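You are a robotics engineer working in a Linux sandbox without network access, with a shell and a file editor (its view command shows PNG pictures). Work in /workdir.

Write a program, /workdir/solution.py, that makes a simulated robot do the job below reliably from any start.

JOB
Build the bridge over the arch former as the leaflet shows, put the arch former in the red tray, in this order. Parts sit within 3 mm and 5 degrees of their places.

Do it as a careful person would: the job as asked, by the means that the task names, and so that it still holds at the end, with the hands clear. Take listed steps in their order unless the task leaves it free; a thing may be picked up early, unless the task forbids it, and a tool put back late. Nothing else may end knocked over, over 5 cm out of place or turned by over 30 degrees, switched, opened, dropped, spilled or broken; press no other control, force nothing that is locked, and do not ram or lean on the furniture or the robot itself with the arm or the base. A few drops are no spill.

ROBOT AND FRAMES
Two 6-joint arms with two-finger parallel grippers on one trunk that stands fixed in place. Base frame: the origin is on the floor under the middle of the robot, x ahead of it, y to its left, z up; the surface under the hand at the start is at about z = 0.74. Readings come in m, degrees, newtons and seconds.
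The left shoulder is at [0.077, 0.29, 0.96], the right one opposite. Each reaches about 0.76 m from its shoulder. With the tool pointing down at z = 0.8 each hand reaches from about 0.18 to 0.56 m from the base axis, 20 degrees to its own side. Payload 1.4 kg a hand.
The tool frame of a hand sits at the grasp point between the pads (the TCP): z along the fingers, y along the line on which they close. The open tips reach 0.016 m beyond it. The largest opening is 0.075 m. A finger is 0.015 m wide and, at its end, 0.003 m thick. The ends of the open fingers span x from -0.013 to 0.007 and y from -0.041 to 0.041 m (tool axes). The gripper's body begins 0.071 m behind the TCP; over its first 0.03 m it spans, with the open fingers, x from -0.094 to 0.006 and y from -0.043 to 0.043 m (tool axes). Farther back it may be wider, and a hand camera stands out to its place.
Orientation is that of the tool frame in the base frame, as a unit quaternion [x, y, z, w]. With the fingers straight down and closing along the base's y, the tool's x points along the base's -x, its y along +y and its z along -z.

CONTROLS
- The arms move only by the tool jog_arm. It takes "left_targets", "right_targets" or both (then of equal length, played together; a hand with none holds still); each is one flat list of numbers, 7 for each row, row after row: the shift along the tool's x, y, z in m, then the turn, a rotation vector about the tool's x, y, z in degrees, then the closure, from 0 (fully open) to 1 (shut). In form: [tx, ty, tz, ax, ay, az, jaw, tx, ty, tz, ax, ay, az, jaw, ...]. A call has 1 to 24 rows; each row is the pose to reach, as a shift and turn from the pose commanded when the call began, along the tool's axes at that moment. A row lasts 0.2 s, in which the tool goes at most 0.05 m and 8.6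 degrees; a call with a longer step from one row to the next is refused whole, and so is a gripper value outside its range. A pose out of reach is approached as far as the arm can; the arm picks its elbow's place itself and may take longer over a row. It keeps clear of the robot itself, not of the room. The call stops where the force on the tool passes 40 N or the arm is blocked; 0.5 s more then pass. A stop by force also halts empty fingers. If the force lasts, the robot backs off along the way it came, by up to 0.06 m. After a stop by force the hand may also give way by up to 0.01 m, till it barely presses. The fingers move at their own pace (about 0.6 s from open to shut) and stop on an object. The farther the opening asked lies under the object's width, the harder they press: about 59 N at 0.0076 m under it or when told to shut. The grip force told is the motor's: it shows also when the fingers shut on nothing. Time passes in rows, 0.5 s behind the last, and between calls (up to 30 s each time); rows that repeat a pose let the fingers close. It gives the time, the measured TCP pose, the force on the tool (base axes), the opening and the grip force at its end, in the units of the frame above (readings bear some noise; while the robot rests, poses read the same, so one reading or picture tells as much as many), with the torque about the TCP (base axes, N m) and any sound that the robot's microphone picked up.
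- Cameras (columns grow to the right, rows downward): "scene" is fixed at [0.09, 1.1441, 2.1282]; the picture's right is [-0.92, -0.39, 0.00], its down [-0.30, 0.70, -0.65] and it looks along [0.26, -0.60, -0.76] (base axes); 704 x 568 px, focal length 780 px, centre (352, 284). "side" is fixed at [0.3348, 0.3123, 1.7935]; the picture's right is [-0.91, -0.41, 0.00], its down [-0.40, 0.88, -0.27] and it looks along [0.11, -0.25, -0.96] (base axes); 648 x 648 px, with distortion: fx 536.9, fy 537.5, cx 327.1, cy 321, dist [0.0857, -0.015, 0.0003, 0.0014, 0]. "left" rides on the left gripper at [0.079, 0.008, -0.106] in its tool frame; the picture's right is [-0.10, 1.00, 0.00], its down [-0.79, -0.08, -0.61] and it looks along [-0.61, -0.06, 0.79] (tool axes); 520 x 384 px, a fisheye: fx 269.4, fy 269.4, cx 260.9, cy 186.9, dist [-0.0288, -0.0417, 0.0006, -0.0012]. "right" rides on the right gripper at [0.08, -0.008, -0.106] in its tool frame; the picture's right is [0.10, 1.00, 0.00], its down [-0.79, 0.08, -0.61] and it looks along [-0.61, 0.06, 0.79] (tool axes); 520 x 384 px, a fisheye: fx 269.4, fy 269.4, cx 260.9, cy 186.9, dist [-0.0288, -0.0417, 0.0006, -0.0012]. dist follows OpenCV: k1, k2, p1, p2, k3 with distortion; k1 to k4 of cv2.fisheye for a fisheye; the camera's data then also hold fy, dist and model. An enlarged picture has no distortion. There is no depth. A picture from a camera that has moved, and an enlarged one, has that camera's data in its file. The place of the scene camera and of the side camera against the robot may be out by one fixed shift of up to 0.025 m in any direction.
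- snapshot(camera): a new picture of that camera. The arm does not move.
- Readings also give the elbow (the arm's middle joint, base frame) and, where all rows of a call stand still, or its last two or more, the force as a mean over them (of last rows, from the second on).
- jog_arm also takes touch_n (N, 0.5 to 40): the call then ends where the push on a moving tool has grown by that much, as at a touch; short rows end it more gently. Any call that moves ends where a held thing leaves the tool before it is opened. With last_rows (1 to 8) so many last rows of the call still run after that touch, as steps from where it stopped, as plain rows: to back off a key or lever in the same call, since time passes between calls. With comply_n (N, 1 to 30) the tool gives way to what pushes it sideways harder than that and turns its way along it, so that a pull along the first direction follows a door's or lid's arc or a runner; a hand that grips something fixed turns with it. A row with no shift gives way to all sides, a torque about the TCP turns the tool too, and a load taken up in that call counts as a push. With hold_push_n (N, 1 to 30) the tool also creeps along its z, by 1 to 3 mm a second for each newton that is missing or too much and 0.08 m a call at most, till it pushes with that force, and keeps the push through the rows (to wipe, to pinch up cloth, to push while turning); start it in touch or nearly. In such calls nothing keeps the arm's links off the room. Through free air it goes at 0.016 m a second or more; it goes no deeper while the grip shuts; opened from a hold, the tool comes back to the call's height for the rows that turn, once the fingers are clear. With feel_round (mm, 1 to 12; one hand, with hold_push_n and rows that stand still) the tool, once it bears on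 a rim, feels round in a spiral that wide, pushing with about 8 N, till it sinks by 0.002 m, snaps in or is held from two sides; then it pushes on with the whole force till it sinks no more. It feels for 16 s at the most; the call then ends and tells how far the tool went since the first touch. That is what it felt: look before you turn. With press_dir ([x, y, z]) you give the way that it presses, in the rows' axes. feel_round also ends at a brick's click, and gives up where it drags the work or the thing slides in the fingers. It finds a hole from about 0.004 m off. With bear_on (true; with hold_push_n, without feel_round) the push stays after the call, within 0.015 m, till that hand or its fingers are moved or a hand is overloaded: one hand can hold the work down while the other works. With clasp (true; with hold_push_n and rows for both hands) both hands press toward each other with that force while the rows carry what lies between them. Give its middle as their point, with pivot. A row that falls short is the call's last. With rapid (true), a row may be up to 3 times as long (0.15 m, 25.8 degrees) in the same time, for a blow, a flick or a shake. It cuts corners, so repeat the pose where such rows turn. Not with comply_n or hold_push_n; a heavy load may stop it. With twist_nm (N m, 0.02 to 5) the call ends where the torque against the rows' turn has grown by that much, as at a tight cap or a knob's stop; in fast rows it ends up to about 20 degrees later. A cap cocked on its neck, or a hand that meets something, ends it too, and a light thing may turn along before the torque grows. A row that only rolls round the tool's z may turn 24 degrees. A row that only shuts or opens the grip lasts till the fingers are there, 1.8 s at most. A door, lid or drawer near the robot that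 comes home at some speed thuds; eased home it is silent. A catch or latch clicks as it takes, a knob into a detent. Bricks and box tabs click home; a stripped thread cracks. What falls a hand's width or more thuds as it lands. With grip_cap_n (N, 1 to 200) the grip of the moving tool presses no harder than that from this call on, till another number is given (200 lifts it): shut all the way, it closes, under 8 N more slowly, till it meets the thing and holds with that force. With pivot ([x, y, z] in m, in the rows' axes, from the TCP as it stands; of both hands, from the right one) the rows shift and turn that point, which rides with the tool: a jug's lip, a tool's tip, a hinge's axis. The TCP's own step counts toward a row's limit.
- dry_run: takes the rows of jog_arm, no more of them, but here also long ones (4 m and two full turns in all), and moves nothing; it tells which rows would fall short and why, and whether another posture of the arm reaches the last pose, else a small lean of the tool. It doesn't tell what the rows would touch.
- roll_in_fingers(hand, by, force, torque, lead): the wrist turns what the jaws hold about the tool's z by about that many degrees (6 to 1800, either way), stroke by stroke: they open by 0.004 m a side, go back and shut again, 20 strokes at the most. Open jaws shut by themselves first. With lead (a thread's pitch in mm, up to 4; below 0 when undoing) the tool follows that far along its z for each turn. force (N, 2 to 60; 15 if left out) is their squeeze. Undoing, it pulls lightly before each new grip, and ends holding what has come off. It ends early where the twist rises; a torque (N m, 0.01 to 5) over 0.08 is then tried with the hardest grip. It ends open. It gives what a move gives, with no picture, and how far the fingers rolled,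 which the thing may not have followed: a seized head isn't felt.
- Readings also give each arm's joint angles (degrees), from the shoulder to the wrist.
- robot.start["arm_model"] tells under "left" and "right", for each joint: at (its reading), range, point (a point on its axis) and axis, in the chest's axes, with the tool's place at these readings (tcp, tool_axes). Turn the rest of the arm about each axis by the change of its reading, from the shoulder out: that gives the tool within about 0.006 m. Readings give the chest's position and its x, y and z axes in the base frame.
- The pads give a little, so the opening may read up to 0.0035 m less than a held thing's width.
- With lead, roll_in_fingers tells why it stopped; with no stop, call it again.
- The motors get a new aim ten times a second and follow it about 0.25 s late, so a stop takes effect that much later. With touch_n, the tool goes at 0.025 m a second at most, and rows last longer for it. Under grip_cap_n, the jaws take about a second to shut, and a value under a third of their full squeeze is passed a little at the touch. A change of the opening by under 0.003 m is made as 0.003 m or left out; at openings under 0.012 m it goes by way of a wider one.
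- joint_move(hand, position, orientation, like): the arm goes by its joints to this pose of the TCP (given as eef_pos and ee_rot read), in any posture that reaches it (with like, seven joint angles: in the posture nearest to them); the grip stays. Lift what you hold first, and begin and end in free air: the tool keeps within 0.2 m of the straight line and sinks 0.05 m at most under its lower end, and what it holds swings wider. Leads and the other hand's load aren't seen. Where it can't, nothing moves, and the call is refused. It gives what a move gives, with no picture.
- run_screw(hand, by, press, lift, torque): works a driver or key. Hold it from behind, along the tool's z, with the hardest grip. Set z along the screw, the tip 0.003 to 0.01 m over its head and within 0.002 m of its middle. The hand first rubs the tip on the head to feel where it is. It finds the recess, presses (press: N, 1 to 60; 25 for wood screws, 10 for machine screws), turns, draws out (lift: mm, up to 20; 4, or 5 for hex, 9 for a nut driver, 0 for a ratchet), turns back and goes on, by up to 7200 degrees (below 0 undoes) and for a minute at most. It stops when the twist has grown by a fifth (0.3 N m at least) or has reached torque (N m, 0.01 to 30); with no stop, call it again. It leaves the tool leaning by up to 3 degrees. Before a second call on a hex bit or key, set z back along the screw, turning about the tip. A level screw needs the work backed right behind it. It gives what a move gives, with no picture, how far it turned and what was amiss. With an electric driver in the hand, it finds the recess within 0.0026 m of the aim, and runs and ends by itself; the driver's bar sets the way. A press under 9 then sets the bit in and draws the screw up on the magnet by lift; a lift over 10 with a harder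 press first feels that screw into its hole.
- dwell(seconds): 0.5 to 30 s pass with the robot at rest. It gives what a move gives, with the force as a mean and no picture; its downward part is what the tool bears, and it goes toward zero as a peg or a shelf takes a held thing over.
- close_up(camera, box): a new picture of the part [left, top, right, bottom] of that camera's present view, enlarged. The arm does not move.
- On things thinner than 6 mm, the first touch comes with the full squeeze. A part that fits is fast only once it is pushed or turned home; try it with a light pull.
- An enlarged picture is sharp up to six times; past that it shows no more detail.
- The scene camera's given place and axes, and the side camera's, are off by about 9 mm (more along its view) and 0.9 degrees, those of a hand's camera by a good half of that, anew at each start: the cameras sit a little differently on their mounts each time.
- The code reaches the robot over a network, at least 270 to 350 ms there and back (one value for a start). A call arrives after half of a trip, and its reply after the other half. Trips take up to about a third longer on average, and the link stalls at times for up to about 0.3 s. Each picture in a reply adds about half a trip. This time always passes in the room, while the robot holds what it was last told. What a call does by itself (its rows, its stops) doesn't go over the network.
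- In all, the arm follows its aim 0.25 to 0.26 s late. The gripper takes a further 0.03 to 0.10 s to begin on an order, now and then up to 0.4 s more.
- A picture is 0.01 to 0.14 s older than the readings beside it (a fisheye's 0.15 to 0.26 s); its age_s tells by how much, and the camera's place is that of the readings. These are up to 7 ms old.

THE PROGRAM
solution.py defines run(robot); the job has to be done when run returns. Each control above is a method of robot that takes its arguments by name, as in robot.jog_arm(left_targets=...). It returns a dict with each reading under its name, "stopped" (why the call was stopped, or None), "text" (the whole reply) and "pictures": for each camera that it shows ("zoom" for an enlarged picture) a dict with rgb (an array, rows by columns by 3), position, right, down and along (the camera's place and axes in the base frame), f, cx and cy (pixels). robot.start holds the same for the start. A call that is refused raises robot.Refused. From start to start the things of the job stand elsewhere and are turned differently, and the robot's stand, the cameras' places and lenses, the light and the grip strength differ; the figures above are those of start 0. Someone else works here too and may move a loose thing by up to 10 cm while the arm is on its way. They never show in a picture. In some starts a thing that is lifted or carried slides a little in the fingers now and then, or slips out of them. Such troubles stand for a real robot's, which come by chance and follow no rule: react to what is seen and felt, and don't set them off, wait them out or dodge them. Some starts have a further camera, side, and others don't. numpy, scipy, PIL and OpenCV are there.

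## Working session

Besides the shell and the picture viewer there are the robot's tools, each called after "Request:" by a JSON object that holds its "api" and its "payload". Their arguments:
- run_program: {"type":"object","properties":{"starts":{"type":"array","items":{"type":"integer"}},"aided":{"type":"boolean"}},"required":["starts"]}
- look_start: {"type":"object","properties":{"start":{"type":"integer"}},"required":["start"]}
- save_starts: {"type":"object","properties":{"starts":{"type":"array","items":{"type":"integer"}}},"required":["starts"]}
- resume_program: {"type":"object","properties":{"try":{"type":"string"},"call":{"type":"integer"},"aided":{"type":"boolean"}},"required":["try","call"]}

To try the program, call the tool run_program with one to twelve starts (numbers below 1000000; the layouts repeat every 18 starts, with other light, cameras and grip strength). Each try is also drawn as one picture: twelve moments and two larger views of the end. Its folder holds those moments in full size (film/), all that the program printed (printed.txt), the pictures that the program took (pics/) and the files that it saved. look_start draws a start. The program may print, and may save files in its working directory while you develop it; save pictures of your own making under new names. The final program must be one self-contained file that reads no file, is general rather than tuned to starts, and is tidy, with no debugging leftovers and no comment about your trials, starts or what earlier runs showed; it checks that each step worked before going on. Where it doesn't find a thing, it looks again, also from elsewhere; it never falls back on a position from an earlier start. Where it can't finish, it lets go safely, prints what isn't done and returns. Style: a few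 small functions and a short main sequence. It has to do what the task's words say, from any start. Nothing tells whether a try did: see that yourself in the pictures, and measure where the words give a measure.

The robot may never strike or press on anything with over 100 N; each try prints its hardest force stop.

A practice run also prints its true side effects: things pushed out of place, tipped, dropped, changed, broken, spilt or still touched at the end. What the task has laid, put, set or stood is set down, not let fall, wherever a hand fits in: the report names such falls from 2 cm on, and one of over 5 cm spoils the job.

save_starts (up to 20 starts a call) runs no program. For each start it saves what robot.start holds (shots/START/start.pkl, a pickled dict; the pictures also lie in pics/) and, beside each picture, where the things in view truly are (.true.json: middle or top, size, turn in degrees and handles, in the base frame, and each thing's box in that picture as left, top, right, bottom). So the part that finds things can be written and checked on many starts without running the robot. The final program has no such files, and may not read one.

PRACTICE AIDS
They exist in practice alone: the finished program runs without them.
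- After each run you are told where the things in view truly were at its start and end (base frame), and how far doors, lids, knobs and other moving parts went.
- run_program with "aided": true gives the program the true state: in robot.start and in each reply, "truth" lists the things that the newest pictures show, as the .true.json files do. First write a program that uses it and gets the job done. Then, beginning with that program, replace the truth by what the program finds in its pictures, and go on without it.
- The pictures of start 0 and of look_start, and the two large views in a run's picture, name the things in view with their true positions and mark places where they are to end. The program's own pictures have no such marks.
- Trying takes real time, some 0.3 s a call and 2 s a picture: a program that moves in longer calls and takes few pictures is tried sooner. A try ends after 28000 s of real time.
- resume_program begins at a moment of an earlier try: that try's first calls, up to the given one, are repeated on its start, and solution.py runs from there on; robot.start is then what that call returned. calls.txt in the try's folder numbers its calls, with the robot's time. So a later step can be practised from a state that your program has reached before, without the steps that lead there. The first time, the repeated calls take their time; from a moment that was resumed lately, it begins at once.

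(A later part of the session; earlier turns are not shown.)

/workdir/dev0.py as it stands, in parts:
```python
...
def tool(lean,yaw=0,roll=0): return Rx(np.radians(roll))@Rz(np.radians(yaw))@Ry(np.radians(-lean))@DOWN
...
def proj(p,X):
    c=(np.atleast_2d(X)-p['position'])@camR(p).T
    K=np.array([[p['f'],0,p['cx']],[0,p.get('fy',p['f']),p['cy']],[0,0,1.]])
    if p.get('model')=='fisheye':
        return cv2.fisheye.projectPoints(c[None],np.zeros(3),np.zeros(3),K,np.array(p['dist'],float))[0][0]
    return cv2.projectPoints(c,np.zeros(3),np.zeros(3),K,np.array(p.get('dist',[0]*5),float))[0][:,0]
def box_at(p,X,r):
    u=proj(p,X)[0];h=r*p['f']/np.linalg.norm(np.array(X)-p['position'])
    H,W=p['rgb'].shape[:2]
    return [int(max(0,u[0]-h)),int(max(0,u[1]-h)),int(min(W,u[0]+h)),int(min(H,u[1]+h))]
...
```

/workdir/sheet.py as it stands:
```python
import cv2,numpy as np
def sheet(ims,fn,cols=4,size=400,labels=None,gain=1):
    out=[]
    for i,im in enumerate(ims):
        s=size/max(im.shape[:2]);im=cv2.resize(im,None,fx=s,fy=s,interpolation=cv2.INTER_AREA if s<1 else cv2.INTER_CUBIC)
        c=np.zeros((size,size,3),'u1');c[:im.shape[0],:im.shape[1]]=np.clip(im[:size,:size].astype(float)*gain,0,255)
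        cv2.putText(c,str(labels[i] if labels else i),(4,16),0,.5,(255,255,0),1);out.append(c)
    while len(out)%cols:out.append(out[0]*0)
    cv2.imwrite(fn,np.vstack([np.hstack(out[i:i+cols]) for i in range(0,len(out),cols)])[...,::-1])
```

View /workdir/pics/v.png

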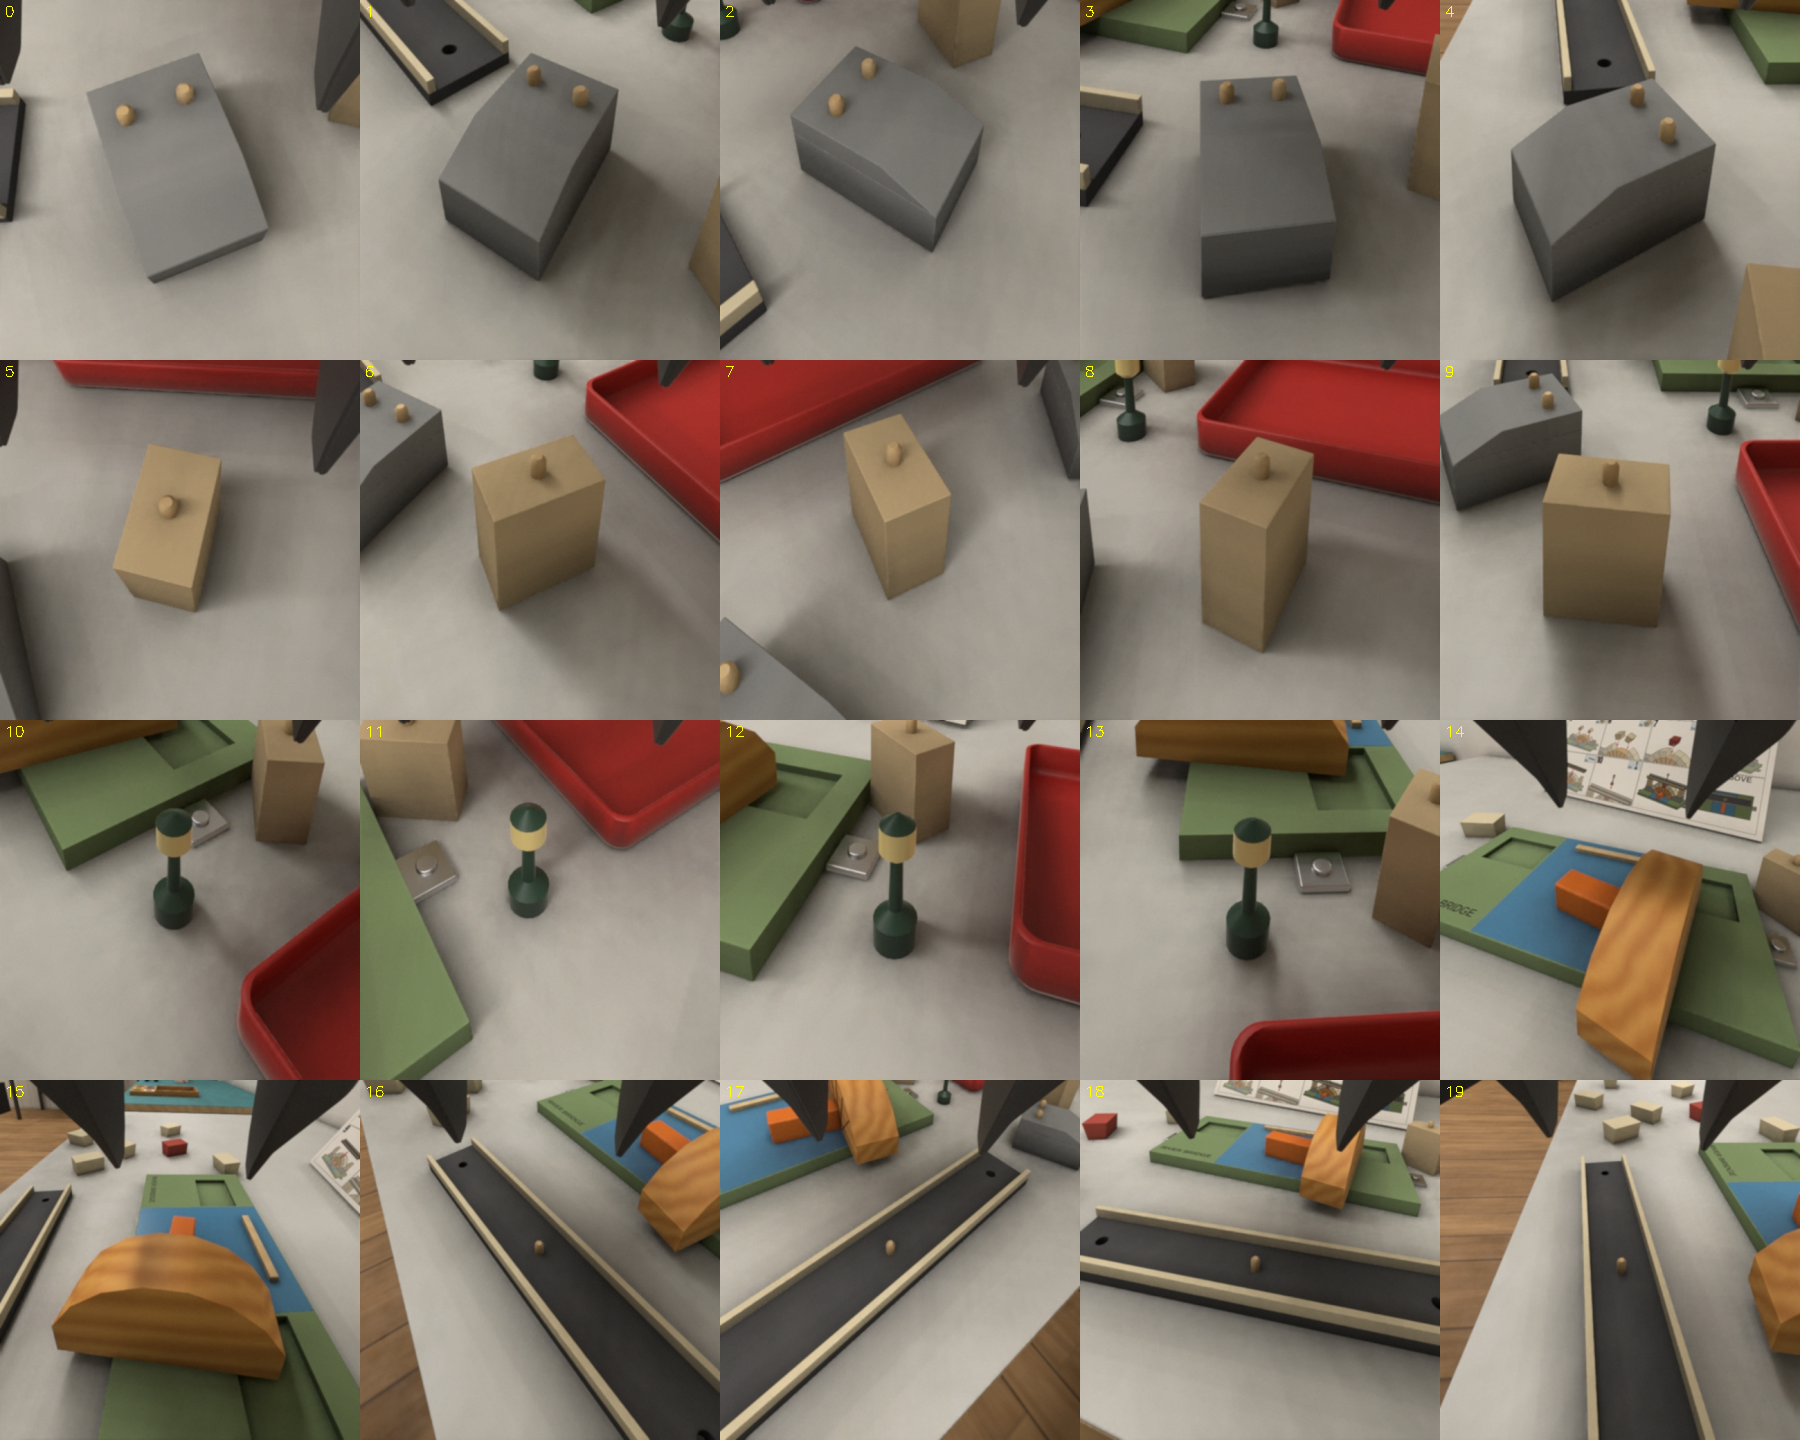

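View /workdir/pics/v2.png

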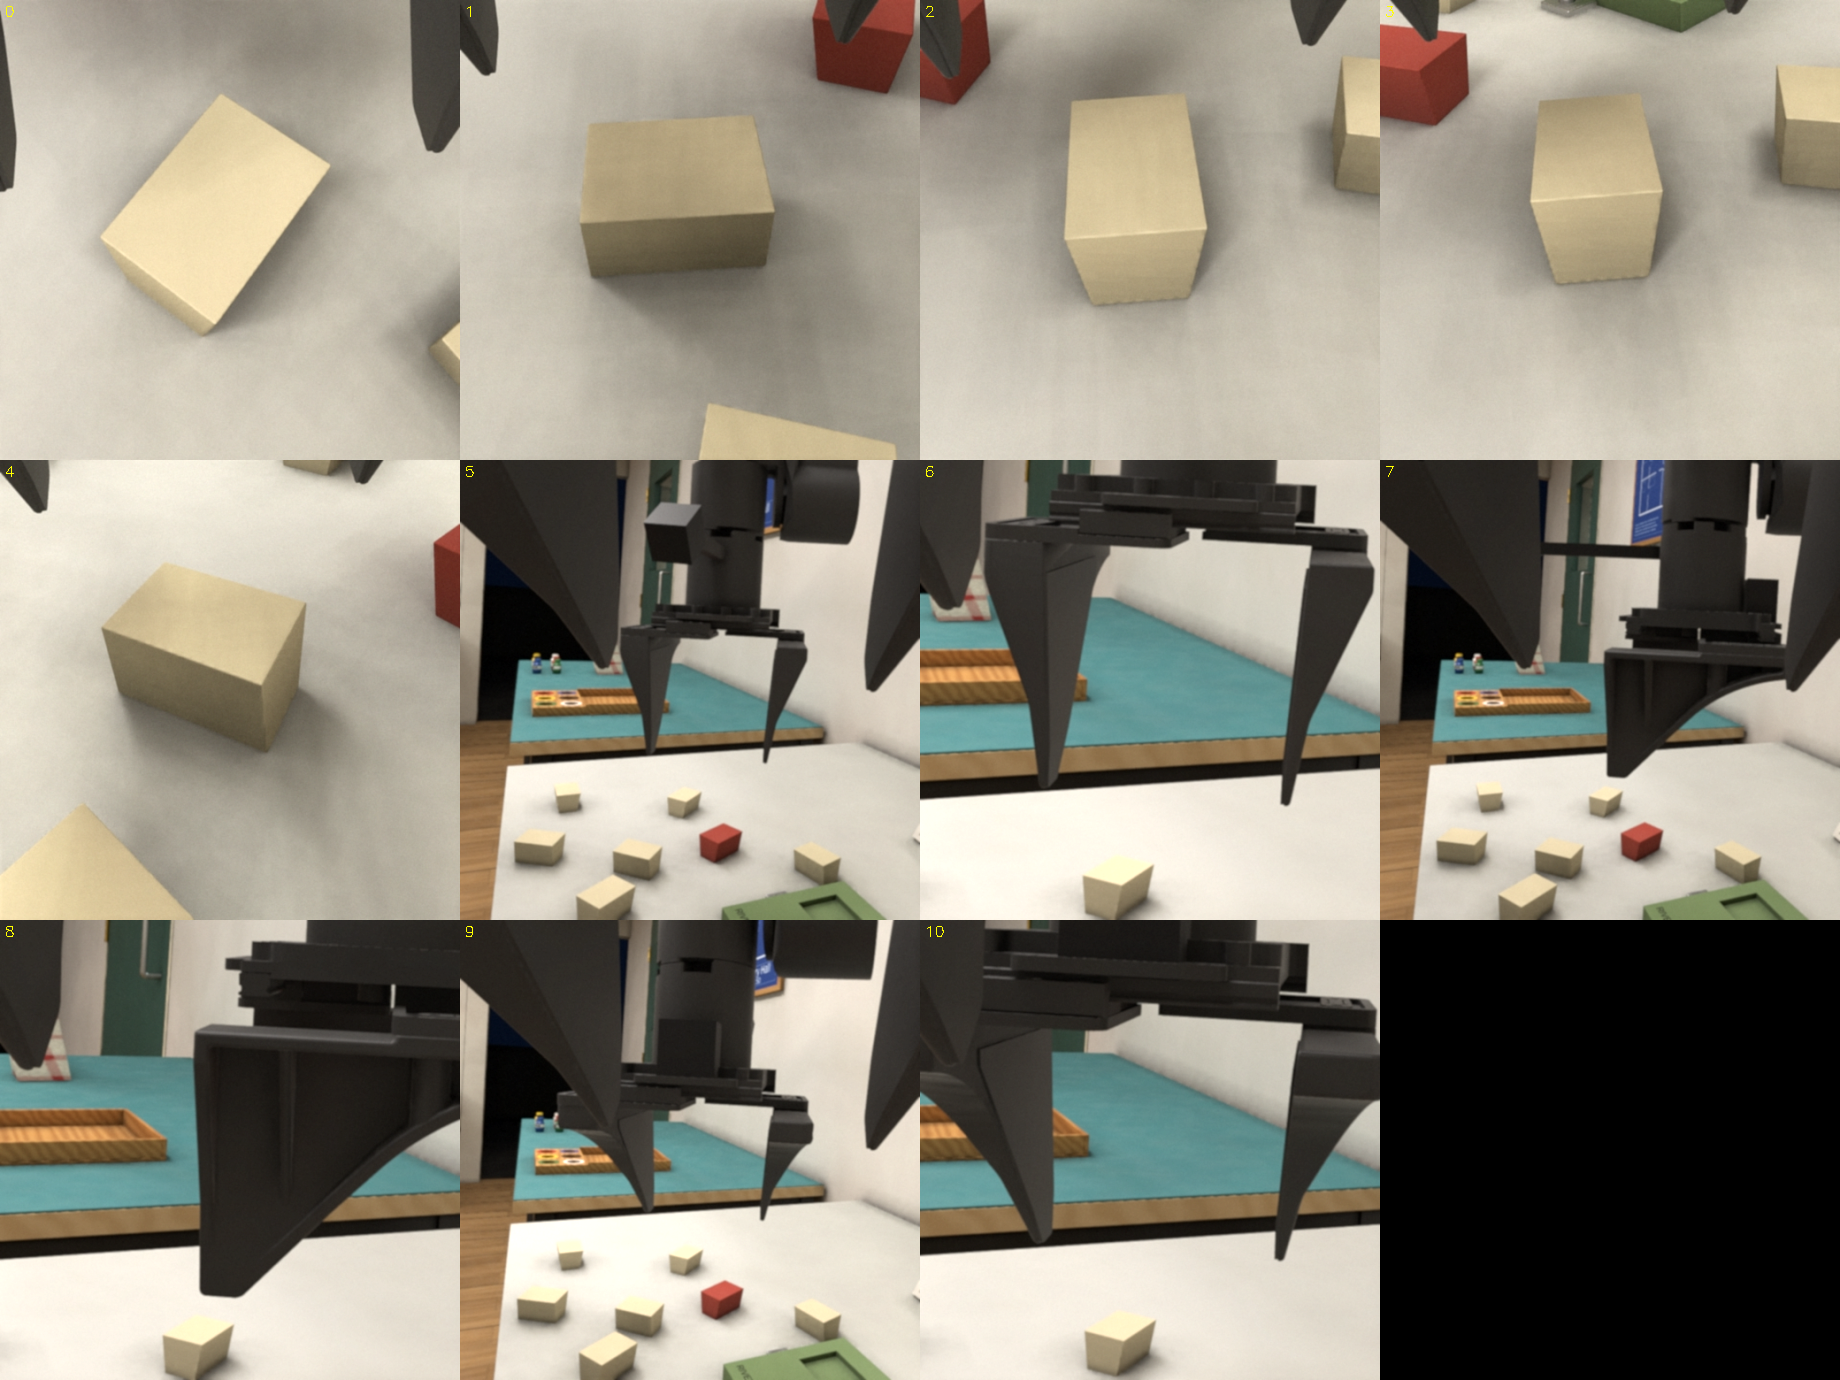

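```bash
cd /workdir
cat > src/a_geom.py <<'EOF'
import itertools
import time

import cv2
import numpy as np
from scipy import ndimage
from scipy.optimize import least_squares
from scipy.spatial import ConvexHull
from scipy.spatial.transform import Rotation

MM = 0.001
DEG = np.pi / 180
X, Y, Z = np.eye(3)


# ---------------------------------------------------------------- poses (4 x 4 matrices)

def pose(p=(0, 0, 0), rotation=np.eye(3)):
    T = np.eye(4)
    T[:3, :3], T[:3, 3] = rotation, p
    return T


def shift(x=0.0, y=0.0, z=0.0):
    return pose((x, y, z))


def turn(axis, degrees):
    return pose(rotation=cv2.Rodrigues(np.asarray(axis, float) * degrees * DEG)[0])


def inv(T):
    return pose(-T[:3, :3].T @ T[:3, 3], T[:3, :3].T)


def apply(T, points):
    return np.asarray(points) @ T[:3, :3].T + T[:3, 3]


def moved(T, step):
    """T shifted by step[:3] and turned about its own origin by step[3:], in the outer frame's axes."""
    spin = cv2.Rodrigues(np.asarray(step[3:], float))[0] if len(step) > 3 else np.eye(3)
    return pose(T[:3, 3] + step[:3], spin @ T[:3, :3])


def between(A, B):
    """The step that takes A to B."""
    return np.r_[B[:3, 3] - A[:3, 3], Rotation.from_matrix(B[:3, :3] @ A[:3, :3].T).as_rotvec()]


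def apart(A, B):
    """Distance in mm and angle in degrees between two poses."""
    step = between(A, B)
    return np.linalg.norm(step[:3]) / MM, np.linalg.norm(step[3:]) / DEG


def unit(v):
    return v / np.maximum(np.linalg.norm(v, axis=-1, keepdims=True), 1e-12)
EOF
cat > vis0.py <<'EOF'
exec(open('/workdir/src/a_geom.py').read())
np.set_printoptions(precision=3,suppress=True,linewidth=200)
def hull(points):
    points=np.asarray(points,float)
    h=ConvexHull(points)
    planes=h.equations[np.unique(h.equations.round(6),axis=0,return_index=True)[1]]
    edges=[]
    for i,(tri,nb) in enumerate(zip(h.simplices,h.neighbors)):
        for k,j in enumerate(nb):
            if j>i and h.equations[i,:3]@h.equations[j,:3]<.9995:
                edges.append((tri[(k+1)%3],tri[(k+2)%3],h.equations[i,:3],h.equations[j,:3]))
    return planes,edges
def box(x,y,z): return np.array(list(itertools.product(x,y,z)),float)
def prism(profile,x): return np.array([(a,b,c) for a in x for b,c in profile],float)
def lathe(profile,x=0,y=0,n=24):
    a=np.arange(n)*2*np.pi/n
    return np.array([(x+r*np.cos(t),y+r*np.sin(t),z) for r,z in profile for t in a])
class Shape:
    def __init__(s,solids,lines=(),blocks=()):
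        s.V=np.vstack(list(solids)+[np.reshape(lines,(-1,3))])*MM
        s.planes=[];E=[];o=0
        for P in solids:
            pl,ed=hull(P*MM);s.planes.append(pl);E+=[(a+o,b+o,n,m) for a,b,n,m in ed];o+=len(P)
        for k in range(len(lines)):E.append((o+2*k,o+2*k+1,Z*0,Z*0))
        for P in blocks:s.planes.append(hull(P*MM)[0])
        s.a,s.b,s.n,s.m=[np.array(v) for v in zip(*E)]
        s.smooth=(s.n*s.m).sum(1)>.9
def hidden(P,eye,planes):
    h=np.zeros(len(P),bool)
    for pl in planes:
        a=P@pl[:,:3].T+pl[:,3]+.00012;b=pl[:,:3]@eye+pl[:,3]+.00012
        with np.errstate(divide='ignore',invalid='ignore'): t=a/(a-b)
        lo=np.where(a>b,t,0).max(1).clip(0);hi=np.where(a<b,t,1).min(1).clip(None,1)
        h|=lo<hi
    return h
class View:
    def __init__(s,p):
        s.rgb=p['rgb'];s.img=p['rgb'].astype('f4');s.f=p['f'];s.c=np.array([p['cx'],p['cy']])
        u,_,v=np.linalg.svd(np.array([p['right'],p['down'],p['along']]).T);s.T=pose(p['position'],u@v)
    def project(s,P):
        c=apply(inv(s.T),P);return c[...,:2]/c[...,2:]*s.f+s.c
def samples(sh,T,v,gap=5,occ=()):
    eye=apply(inv(T),v.T[:3,3]);A,B=sh.V[sh.a],sh.V[sh.b]
    f1=((eye-A)*sh.n).sum(1)>=0;f2=((eye-A)*sh.m).sum(1)>=0
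    use=np.nonzero(np.where(sh.smooth,f1^f2,f1|f2))[0]
    cz=lambda P:apply(inv(v.T)@T,P)[:,2]
    L=np.linalg.norm(A[use]-B[use],axis=1)*v.f/np.maximum(np.minimum(cz(A[use]),cz(B[use])),.05)
    n=np.maximum(1,L/gap).astype(int);e=np.repeat(use,n);t=np.concatenate([(np.arange(k)+.5)/k for k in n])
    P=A[e]+(B[e]-A[e])*t[:,None];u=v.project(apply(T,P));H,W=v.img.shape[:2]
    ok=(u>3).all(1)&(u<[W-4,H-4]).all(1)&(cz(P)>.02)&~hidden(P,eye,sh.planes)
    for s2,T2 in occ: ok&=~hidden(apply(inv(T2)@T,P),apply(inv(T2),v.T[:3,3]),s2.planes)
    return e[ok],t[ok]
def pts(sh,e,t,V=None):
    V=sh.V if V is None else V
    A,B=V[sh.a[e]],V[sh.b[e]];return A+(B-A)*t[:,None],unit(B-A)
def normals(v,T,P,D):
    u=v.project(apply(T,P));t=unit(v.project(apply(T,P+D*1e-4))-u);return u,t[:,::-1]*[1,-1],t
def match(v,u,n,t,R):
    s=np.arange(-int(2*R)-3,int(2*R)+4)
    g=u[:,None,None]+n[:,None,None]*s[None,:,None,None]+t[:,None,None]*np.array([-3,-1.5,0,1.5,3])[:,None]
    pr=cv2.remap(v.img,g.reshape(len(u),-1,2).astype('f4'),None,cv2.INTER_LINEAR,borderMode=cv2.BORDER_REPLICATE).reshape(len(u),len(s),5,3).mean(2)
    G=np.linalg.norm(ndimage.gaussian_filter1d(pr,1.2,axis=1,order=1),axis=2)
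    pk=(G[:,1:-1]>=G[:,2:])&(G[:,1:-1]>G[:,:-2]);sc=pk*G[:,1:-1]/(G[:,1:-1]+6)*np.exp(-.5*(s[1:-1]/R)**2)
    k=sc.argmax(1)+1;i=np.arange(len(u));a,b,c=G[i,k-1],G[i,k],G[i,k+1]
    d=s[k]+np.clip(.5*(a-c)/np.minimum(a-2*b+c,-1e-6),-1,1)
    return d,b*b/(b*b+9)*(sc.max(1)>0)
def coarse(sh,T,v,R,occ=()):
    e,t=samples(sh,T,v,8,occ);u,n,_=normals(v,T,*pts(sh,e,t))
    im=cv2.GaussianBlur(v.img,(0,0),3);gx,gy=cv2.Sobel(im,-1,1,0)/8,cv2.Sobel(im,-1,0,1)/8
    o=np.stack(np.meshgrid(*[np.arange(-R,R+1,3)]*2),-1).reshape(-1,2)
    m=(u[None]+o[:,None]).astype('f4');a,b=cv2.remap(gx,m,None,0),cv2.remap(gy,m,None,0)
    g=np.linalg.norm(a*n[:,:1]+b*n[:,1:],axis=2);h=np.linalg.norm(-a*n[:,1:]+b*n[:,:1],axis=2)
    best=o[((g-h)/(g+h+2)).sum(1).argmax()]
    z=apply(inv(v.T),T[:3,3])[2]
    return moved(T,v.T[:3,:2]@best*z/v.f)
def fit(sh,T,v,Rs=(12,8,6,4,3,2,2,1.5),occ=(),sig=(.01,.1)):
    T0=T;W=np.diag(1/np.repeat(sig,3)**2)
    for R in Rs:
        e,t=samples(sh,T,v,5,occ);P,D=pts(sh,e,t);u,n,tt=normals(v,T,P,D);d,w=match(v,u,n,tt,R)
        J=np.stack([((v.project(apply(moved(T,s*1e-5),P))-u)*n).sum(1)/1e-5 for s in np.eye(6)],1)
        x=np.zeros(6)
        for it in range(4):
            ww=w/(1+((d-J@x)/(R*(1 if it==0 else .4)))**2)/R**2*.3
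            x=np.linalg.solve(J.T@(J*ww[:,None])+W,J.T@(ww*d)-W@between(T0,T))
        T=moved(T,x)
    return T,float((w*(abs(d)<1.5)).mean())
def draw(v,items,gain=1.3):
    im=np.clip(v.img*gain,0,255).astype('u1')
    for sh,T in items:
        e,t=samples(sh,T,v,4,[o for o in items if o[0] is not sh or o[1] is not T])
        for p in v.project(apply(T,pts(sh,e,t)[0])):cv2.circle(im,(int(round(p[0]*8)),int(round(p[1]*8))),8,(0,255,255),-1,cv2.LINE_AA,3)
    return im
def bundle(make,par,free,views,Ts,iters=6,occs=None):
    par=dict(par);Ts=list(Ts)
    for it in range(iters):
        sh=make(**par);obs=[]
        for i,(v,T) in enumerate(zip(views,Ts)):
            e,t=samples(sh,T,v,4,occs[i] if occs else ());u,n,tt=normals(v,T,*pts(sh,e,t));d,w=match(v,u,n,tt,[6,4,3,2][min(it,3)]);obs.append((e,t,u,n,d,w))
        dV=[(make(**{**par,k:par[k]+.01}).V-sh.V)/.01 for k in free];rows=[];rs=[];ws=[]
        for i,(v,T,(e,t,u,n,d,w)) in enumerate(zip(views,Ts,obs)):
            J=np.zeros((len(e),len(free)+6*len(views)));P=pts(sh,e,t)[0]
            for k in range(len(free)):J[:,k]=((v.project(apply(T,pts(sh,e,t,sh.V+dV[k]*.01)[0]))-u)*n).sum(1)/.01
            for k,s in enumerate(np.eye(6)):J[:,len(free)+6*i+k]=((v.project(apply(moved(T,s*1e-5),P))-u)*n).sum(1)/1e-5
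            rows.append(J);rs.append(d);ws.append(w)
        J,d,w=np.vstack(rows),np.concatenate(rs),np.concatenate(ws);x=np.zeros(J.shape[1]);L=np.diag([.1]*len(free)+[1e4,1e4,1e4,100,100,100]*len(views))
        for k in range(6):
            ww=w/(1+((d-J@x)/(3 if it<2 else .7))**2);H=J.T@(J*ww[:,None])+L;x=np.linalg.solve(H,J.T@(ww*d))
        for k,n in enumerate(free):par[n]+=x[k]
        Ts=[moved(T,x[len(free)+6*i:][:6]) for i,T in enumerate(Ts)]
    sd=np.sqrt(np.diag(np.linalg.inv(H)))
    print(' '.join(f'{k}={par[k]:.2f}({s:.2f})' for k,s in zip(free,sd)),'med',np.median(abs(d[w>.5])).round(2))
    return par,Ts
EOF
cat > meas1.py <<'EOF'
from vis0 import *
import pickle;from sheet import sheet
D=pickle.load(open('runs/004_start0/data.pkl','rb'))
def peg(x,y,z,r,h,c): return lathe([(r,z),(r,z+h-c),(r-c*.5,z+h)],x,y)
def stone(wi,wo,h,L): return Shape([prism([(-wi/2,0),(wi/2,0),(wo/2,h),(-wo/2,h)],(-L/2,L/2))])
def abut(L,W,h,hs,ls,py,px,r,ph): return Shape([prism([(-L/2,0),(L/2,0),(L/2,h),(-L/2+ls,h),(-L/2,hs)],(-W/2,W/2)),peg(px,py,h,r,ph,2),peg(-px,py,h,r,ph,2)])
def pier(W,t,h,r,ph): return Shape([box((-W/2,W/2),(-t/2,t/2),(0,h)),peg(0,0,h,r,ph,2)])
def lamp(r0,h0,h1,rs,h2,r1,h3,h4): return Shape([lathe([(r0,0),(r0,h0),(rs,h1)]),lathe([(rs,h1),(rs,h2)]),lathe([(r1,h2),(r1,h3),(.8,h4)])])
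def deck(L,W,t,rw,rh,r,ph,hy,hr):
    ring=lambda y:[[(hr*np.cos(a),y+hr*np.sin(a),t),(hr*np.cos(a+.4),y+hr*np.sin(a+.4),t)] for a in np.arange(0,6.2,.393)]
    return Shape([box((-W/2,W/2),(-L/2,L/2),(0,t)),box((-W/2,-W/2+rw),(-L/2,L/2),(t,t+rh)),box((W/2-rw,W/2),(-L/2,L/2),(t,t+rh)),peg(0,0,t,r,ph,2)],ring(hy)+ring(-hy))
out=[]
def go(make,par,free,idx,T0,Rs=(12,8,6,4,3,2,2,1.5)):
    sh=make(**par);vs=[];Ts=[]
    for i in idx:
        v=View(D[i][3]);T,s=max((fit(sh,coarse(sh,moved(T0,np.r_[v.T[:3,2]*dz,0,0,a]),v,90),v,Rs) for a in(-.06,0,.06) for dz in (-.006,.006)),key=lambda r:r[1]);print(i,round(s,2),end='; ');vs.append(v);Ts.append(T)
    par,Ts=bundle(make,par,free,vs,Ts)
    out.extend(draw(v,[(make(**par),T)]) for v,T in zip(vs,Ts))
    print([ (between(T0,T)*[1000,1000,1000,57,57,57]).round(1) for T in Ts])
if __name__=='__main__':
  at=lambda x,y,a:shift(x,y,.74)@turn(Z,a-90)
  go(stone,dict(wi=23,wo=31,h=26,L=44),['wi','wo','h'],[38,39,40,41,42],at(.429,.312,-131))
  go(abut,dict(L=65,W=44,h=40,hs=27,ls=22.5,py=20,px=11,r=2.6,ph=8),['L','h','hs','ls','py','px','r','ph'],[0,1,2,3,4],at(.388,-.18,25))
  go(pier,dict(W=44,t=26,h=56,r=2.6,ph=8),['t','h','r','ph'],[5,6,7,8,9],at(.437,-.256,-99))
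  go(deck,dict(L=280,W=50,t=8,rw=4,rh=6,r=2.6,ph=9,hy=118,hr=3.5),['W','t','rw','rh','r','ph','hy','hr'],[16,17,19,24,33],at(.377,.026,96))
  sheet(out,'pics/v.png',5,380)
EOF
time python3 meas1.py
```

```text
38 0.85; 39 0.8; 40 0.91; 41 0.85; 42 0.8; wi=22.73(0.08) wo=31.37(0.04) h=26.38(0.07) med 0.16
[array([-2. ,  2.4, -1.2, -0.7,  1.4, -0.9]), array([-1.6,  1.7, -3.3,  0.1,  1. , -1.1]), array([ 4.3,  0.7, -3.2, -0.5,  0. , -0.8]), array([ 5.3, -0.7, -3.4, -0.7, -0.3, -1. ]), array([-3.8,  1.5, -3.4, -0.1,  1.4, -0.9])]
0 0.57; 1 0.64; 2 0.57; 3 0.6; 4 0.62; L=65.45(0.05) h=39.18(0.08) hs=27.28(0.10) ls=23.51(0.14) py=17.70(0.05) px=11.08(0.03) r=1.68(0.02) ph=10.30(0.06) med 0.17
[array([-2.3, -0.7,  2.3, -2.6, -0. ,  0.6]), array([-2.6, -0.9,  0.7, -1.8, -0.2, -0.2]), array([ 5.2,  1.5,  2.5, -2.3, -1.2, -0. ]), array([ 0.1,  1.2,  1.6, -1.2, -0.3, -1.2]), array([-4.3, -4.6, -1.9, -2.1,  0.5,  0.1])]
5 0.65; 6 0.75; 7 0.72; 8 0.71; 9 0.76; t=25.78(0.03) h=55.64(0.13) r=2.89(0.03) ph=9.31(0.07) med 0.2
[array([-0.6,  2.9,  0.5,  0.9, -2.8,  0.8]), array([-4.2, -4.9, -0.5, -2.2,  0.6, -0.6]), array([ 3.1,  0.9,  0.9, -2.4, -0.7, -0.5]), array([-1.3, -0.5, -1.1, -1.5, -0.1, -1.4]), array([-6.5, -7.5, -2.8, -2.5,  1.3,  0.1])]
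16 0.9; 17 0.91; 19 0.83; 24 0.49; 33 0.97; W=50.39(0.06) t=7.99(0.12) rw=4.06(0.02) rh=8.06(0.07) r=2.81(0.04) ph=9.32(0.15) hy=116.94(0.13) hr=3.88(0.08) med 0.12
[array([-0.5,  2. ,  5.7, -1. , -0.2, -0.9]), array([ 5.3,  7. ,  7.3, -0.8, -1.2,  0.4]), array([-1.7,  0.8,  2.5, -1.2, -0.2, -0.7]), array([-27.8, -16.8,   1. ,  -0.5,  -5.9,  -0.6]), array([-3.5,  4.3,  4. , -1. , -0.5,  0.1])]
real	0m20.975s
user	0m20.698s
sys	0m3.004s
```

View /workdir/pics/v.png

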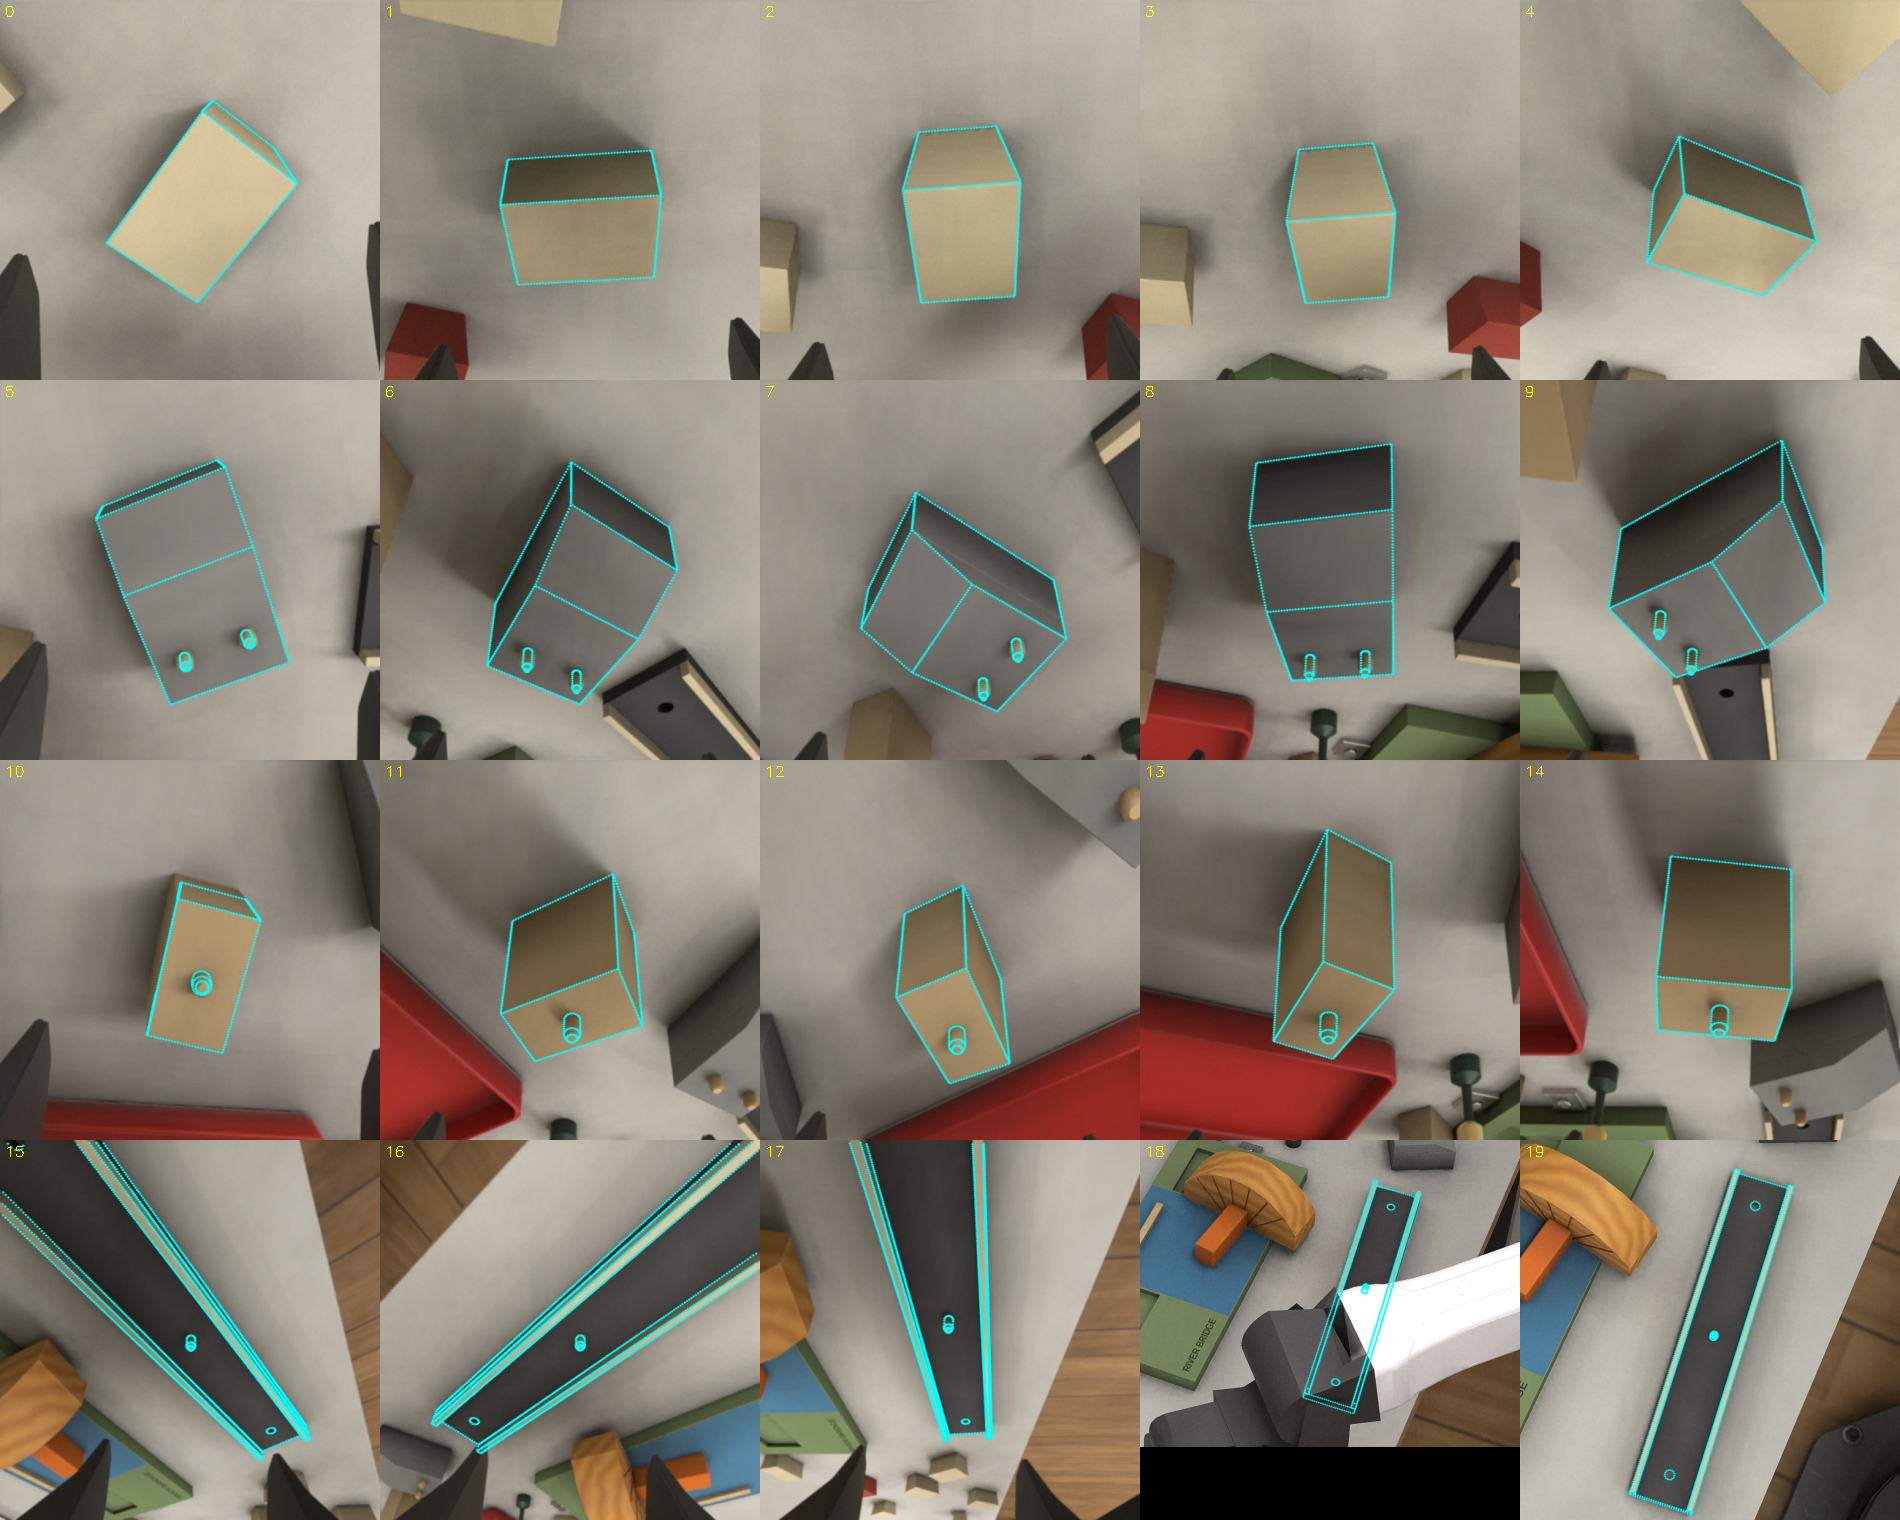

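```bash
cd /workdir; cat > meas2.py <<'EOF'
from meas1 import *
import meas1,json
def peg(x,y,z,r,h,c,rt): return lathe([(r,z),(r,z+h-c),(rt,z+h)],x,y)
def abut(L,W,h,hs,ls,py,px,r,ph,c,rt): return Shape([prism([(-L/2,0),(L/2,0),(L/2,h),(-L/2+ls,h),(-L/2,hs)],(-W/2,W/2)),peg(px,py,h,r,ph,c,rt),peg(-px,py,h,r,ph,c,rt)])
def pier(W,t,h,r,ph,c,rt): return Shape([box((-W/2,W/2),(-t/2,t/2),(0,h)),peg(0,0,h,r,ph,c,rt)])
def former(R,half,top,t,hw,z0,z1,hl):
    a=np.radians(np.linspace(-half,half,8));zc=top-R*np.cos(np.radians(half/7));s=R*np.sin(np.radians(half))
    return Shape([prism([(-s,0),(s,0)]+list(zip(R*np.sin(a),zc+R*np.cos(a))),(-t/2,t/2)),box((-t/2-hl,-t/2),(-hw/2,hw/2),(z0,z1))])
def rect(x0,x1,y0,y1,z):
    c=[(x0,y0,z),(x1,y0,z),(x1,y1,z),(x0,y1,z)];return [[c[i],c[i-1]] for i in range(4)]
def plate(x0,x1,L,h,pw,y0,y1,d,rv,sx,st,sl,sh):
    lines=rect(-pw/2,pw/2,y0,y1,0)+rect(-pw/2,pw/2,-y0,-y1,0)+[[(x0,s*rv,0),(x1,s*rv,0)] for s in(1,-1)]
    return Shape([box((x0,x1),(-L/2,L/2),(-h,0)),box((sx,sx+st),(-sl/2,sl/2),(0,sh))],lines)
if __name__=='__main__':
  at=lambda x,y,a,z=.74:shift(x,y,z)@turn(Z,a-90)
  go(abut,dict(L=65.4,W=44,h=39.2,hs=27.3,ls=23.5,py=19,px=11,r=3,ph=9,c=3,rt=1.5),['L','h','hs','ls','py','px','r','ph','c','rt'],[0,1,2,3,4],at(.388,-.18,25))
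  go(pier,dict(W=44,t=26,h=56,r=3,ph=9,c=3,rt=1.5),['t','h','r','ph','c','rt'],[6,7,8,9],at(.437,-.256,-99))
  go(lamp,dict(r0=9,h0=13,h1=18,rs=3,h2=42,r1=7,h3=54,h4=61),['r0','h0','h1','rs','h2','r1','h3'],[10,11,12,13],at(.518,-.144,0))
  T=at(.525,.012,170,.756)@shift(.032)
  go(former,dict(R=72,half=65,top=61,t=40,hw=22,z0=4,z1=26,hl=65),['half','top','t','hw','z0','z1','hl'],[14,15,26,35],T)
  import PIL.Image
  p=json.load(open('runs/003_start0/pics/005_zoom.json'));p['rgb']=np.array(PIL.Image.open('runs/003_start0/pics/005_zoom.png').convert('RGB'));D.append((0,0,0,p))
  go(plate,dict(x0=-95,x1=45,L=300,h=16,pw=46,y0=65,y1=132,d=5,rv=65,sx=21,st=8,sl=70,sh=6),['x0','x1','h','pw','y0','y1','rv','sx','st','sl','sh'],[28,37,49,14,15],shift(.585,.05,.756))
  sheet(out[4:],'pics/v.png',5,380)
EOF
time python3 meas2.py
```

```text
0 0.68; 1 0.65; 2 0.63; 3 0.65; 4 0.66; L=65.47(0.05) h=39.17(0.08) hs=27.27(0.10) ls=23.45(0.14) py=17.85(0.05) px=11.00(0.03) r=2.93(0.02) ph=10.07(0.06) c=3.61(0.10) rt=0.03(0.04) med 0.19
[array([ 1.4, -0.5,  1.6, -1.6, -6.7,  0.7]), array([-2.6, -0.9,  0.6, -1.8, -0.2, -0.2]), array([ 5.2,  1.6,  2.5, -2.2, -1.3, -0.1]), array([ 0. ,  1.2,  1.7, -1.1, -0.3, -1.2]), array([-4.3, -4.6, -2. , -2.1,  0.6,  0.1])]
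6 0.77; 7 0.72; 8 0.76; 9 0.84; t=25.71(0.04) h=55.60(0.13) r=2.96(0.04) ph=9.19(0.06) c=2.71(0.19) rt=1.58(0.05) med 0.18
[array([-4.3, -5. , -0.4, -2.2,  0.6, -0.5]), array([ 3. ,  1. ,  1.1, -2.3, -0.7, -0.5]), array([-1.5, -0.5, -0.9, -1.4, -0.1, -1.4]), array([-6.5, -7.6, -2.8, -2.5,  1.3,  0.1])]
10 0.53; 11 0.62; 12 0.59; 13 0.49; r0=8.63(0.08) h0=11.70(0.10) h1=16.18(0.12) rs=2.47(0.03) h2=44.01(0.12) r1=6.73(0.08) h3=54.88(0.10) med 0.33
[array([-6. , -5.9,  7.8, -1.5, -0.2, 13.9]), array([ 0.3,  4.9,  8.2, -2. , -1.4, -5.6]), array([-4.5,  0.8,  5.9, -1. , -1. ,  3.6]), array([-5.1, -8. ,  3. , -1.7,  0.5,  2.2])]
14 0.25; 15 0.21; 26 0.28; 35 0.23; half=63.04(0.32) top=62.89(0.42) t=39.31(0.18) hw=21.56(0.07) z0=3.47(0.33) z1=27.65(0.34) hl=64.71(0.21) med 0.62
[array([ 3.7, 43. , 31. , -4.8, -6.5, -3.8]), array([  4.4,  -7.5, -22. ,  -2.4,  -2.4,  -5.4]), array([-20.9,  23.3,  -0.8,  -0.8,  -0.6,  -0.6]), array([-1.2, 23.1,  4.9, -0.5, -0.3,  0.3])]
28 0.71; 37 0.72; 49 0.78; 14 0.67; 15 0.68; x0=-95.05(0.07) x1=45.42(0.06) h=15.47(0.08) pw=45.10(0.08) y0=64.13(0.07) y1=132.56(0.07) rv=64.11(0.04) sx=21.27(0.08) st=7.22(0.10) sl=79.11(0.29) sh=4.96(0.14) med 0.2
[array([-35.7,  -9.5,  11. ,  -0.6,   0.4,  -0.8]), array([-8.7,  5.4, 10. ,  0.3, -0.7,  0.1]), array([-6.8,  4.6, -3.7,  0.4,  1.1, -0.6]), array([-4.2,  3.2,  4.9, -0.6, -0.9, -1.4]), array([-8.1, -1.2, -0.9, -1.5,  0.2, -0.6])]
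real	0m16.347s
user	0m16.348s
sys	0m1.749s
```

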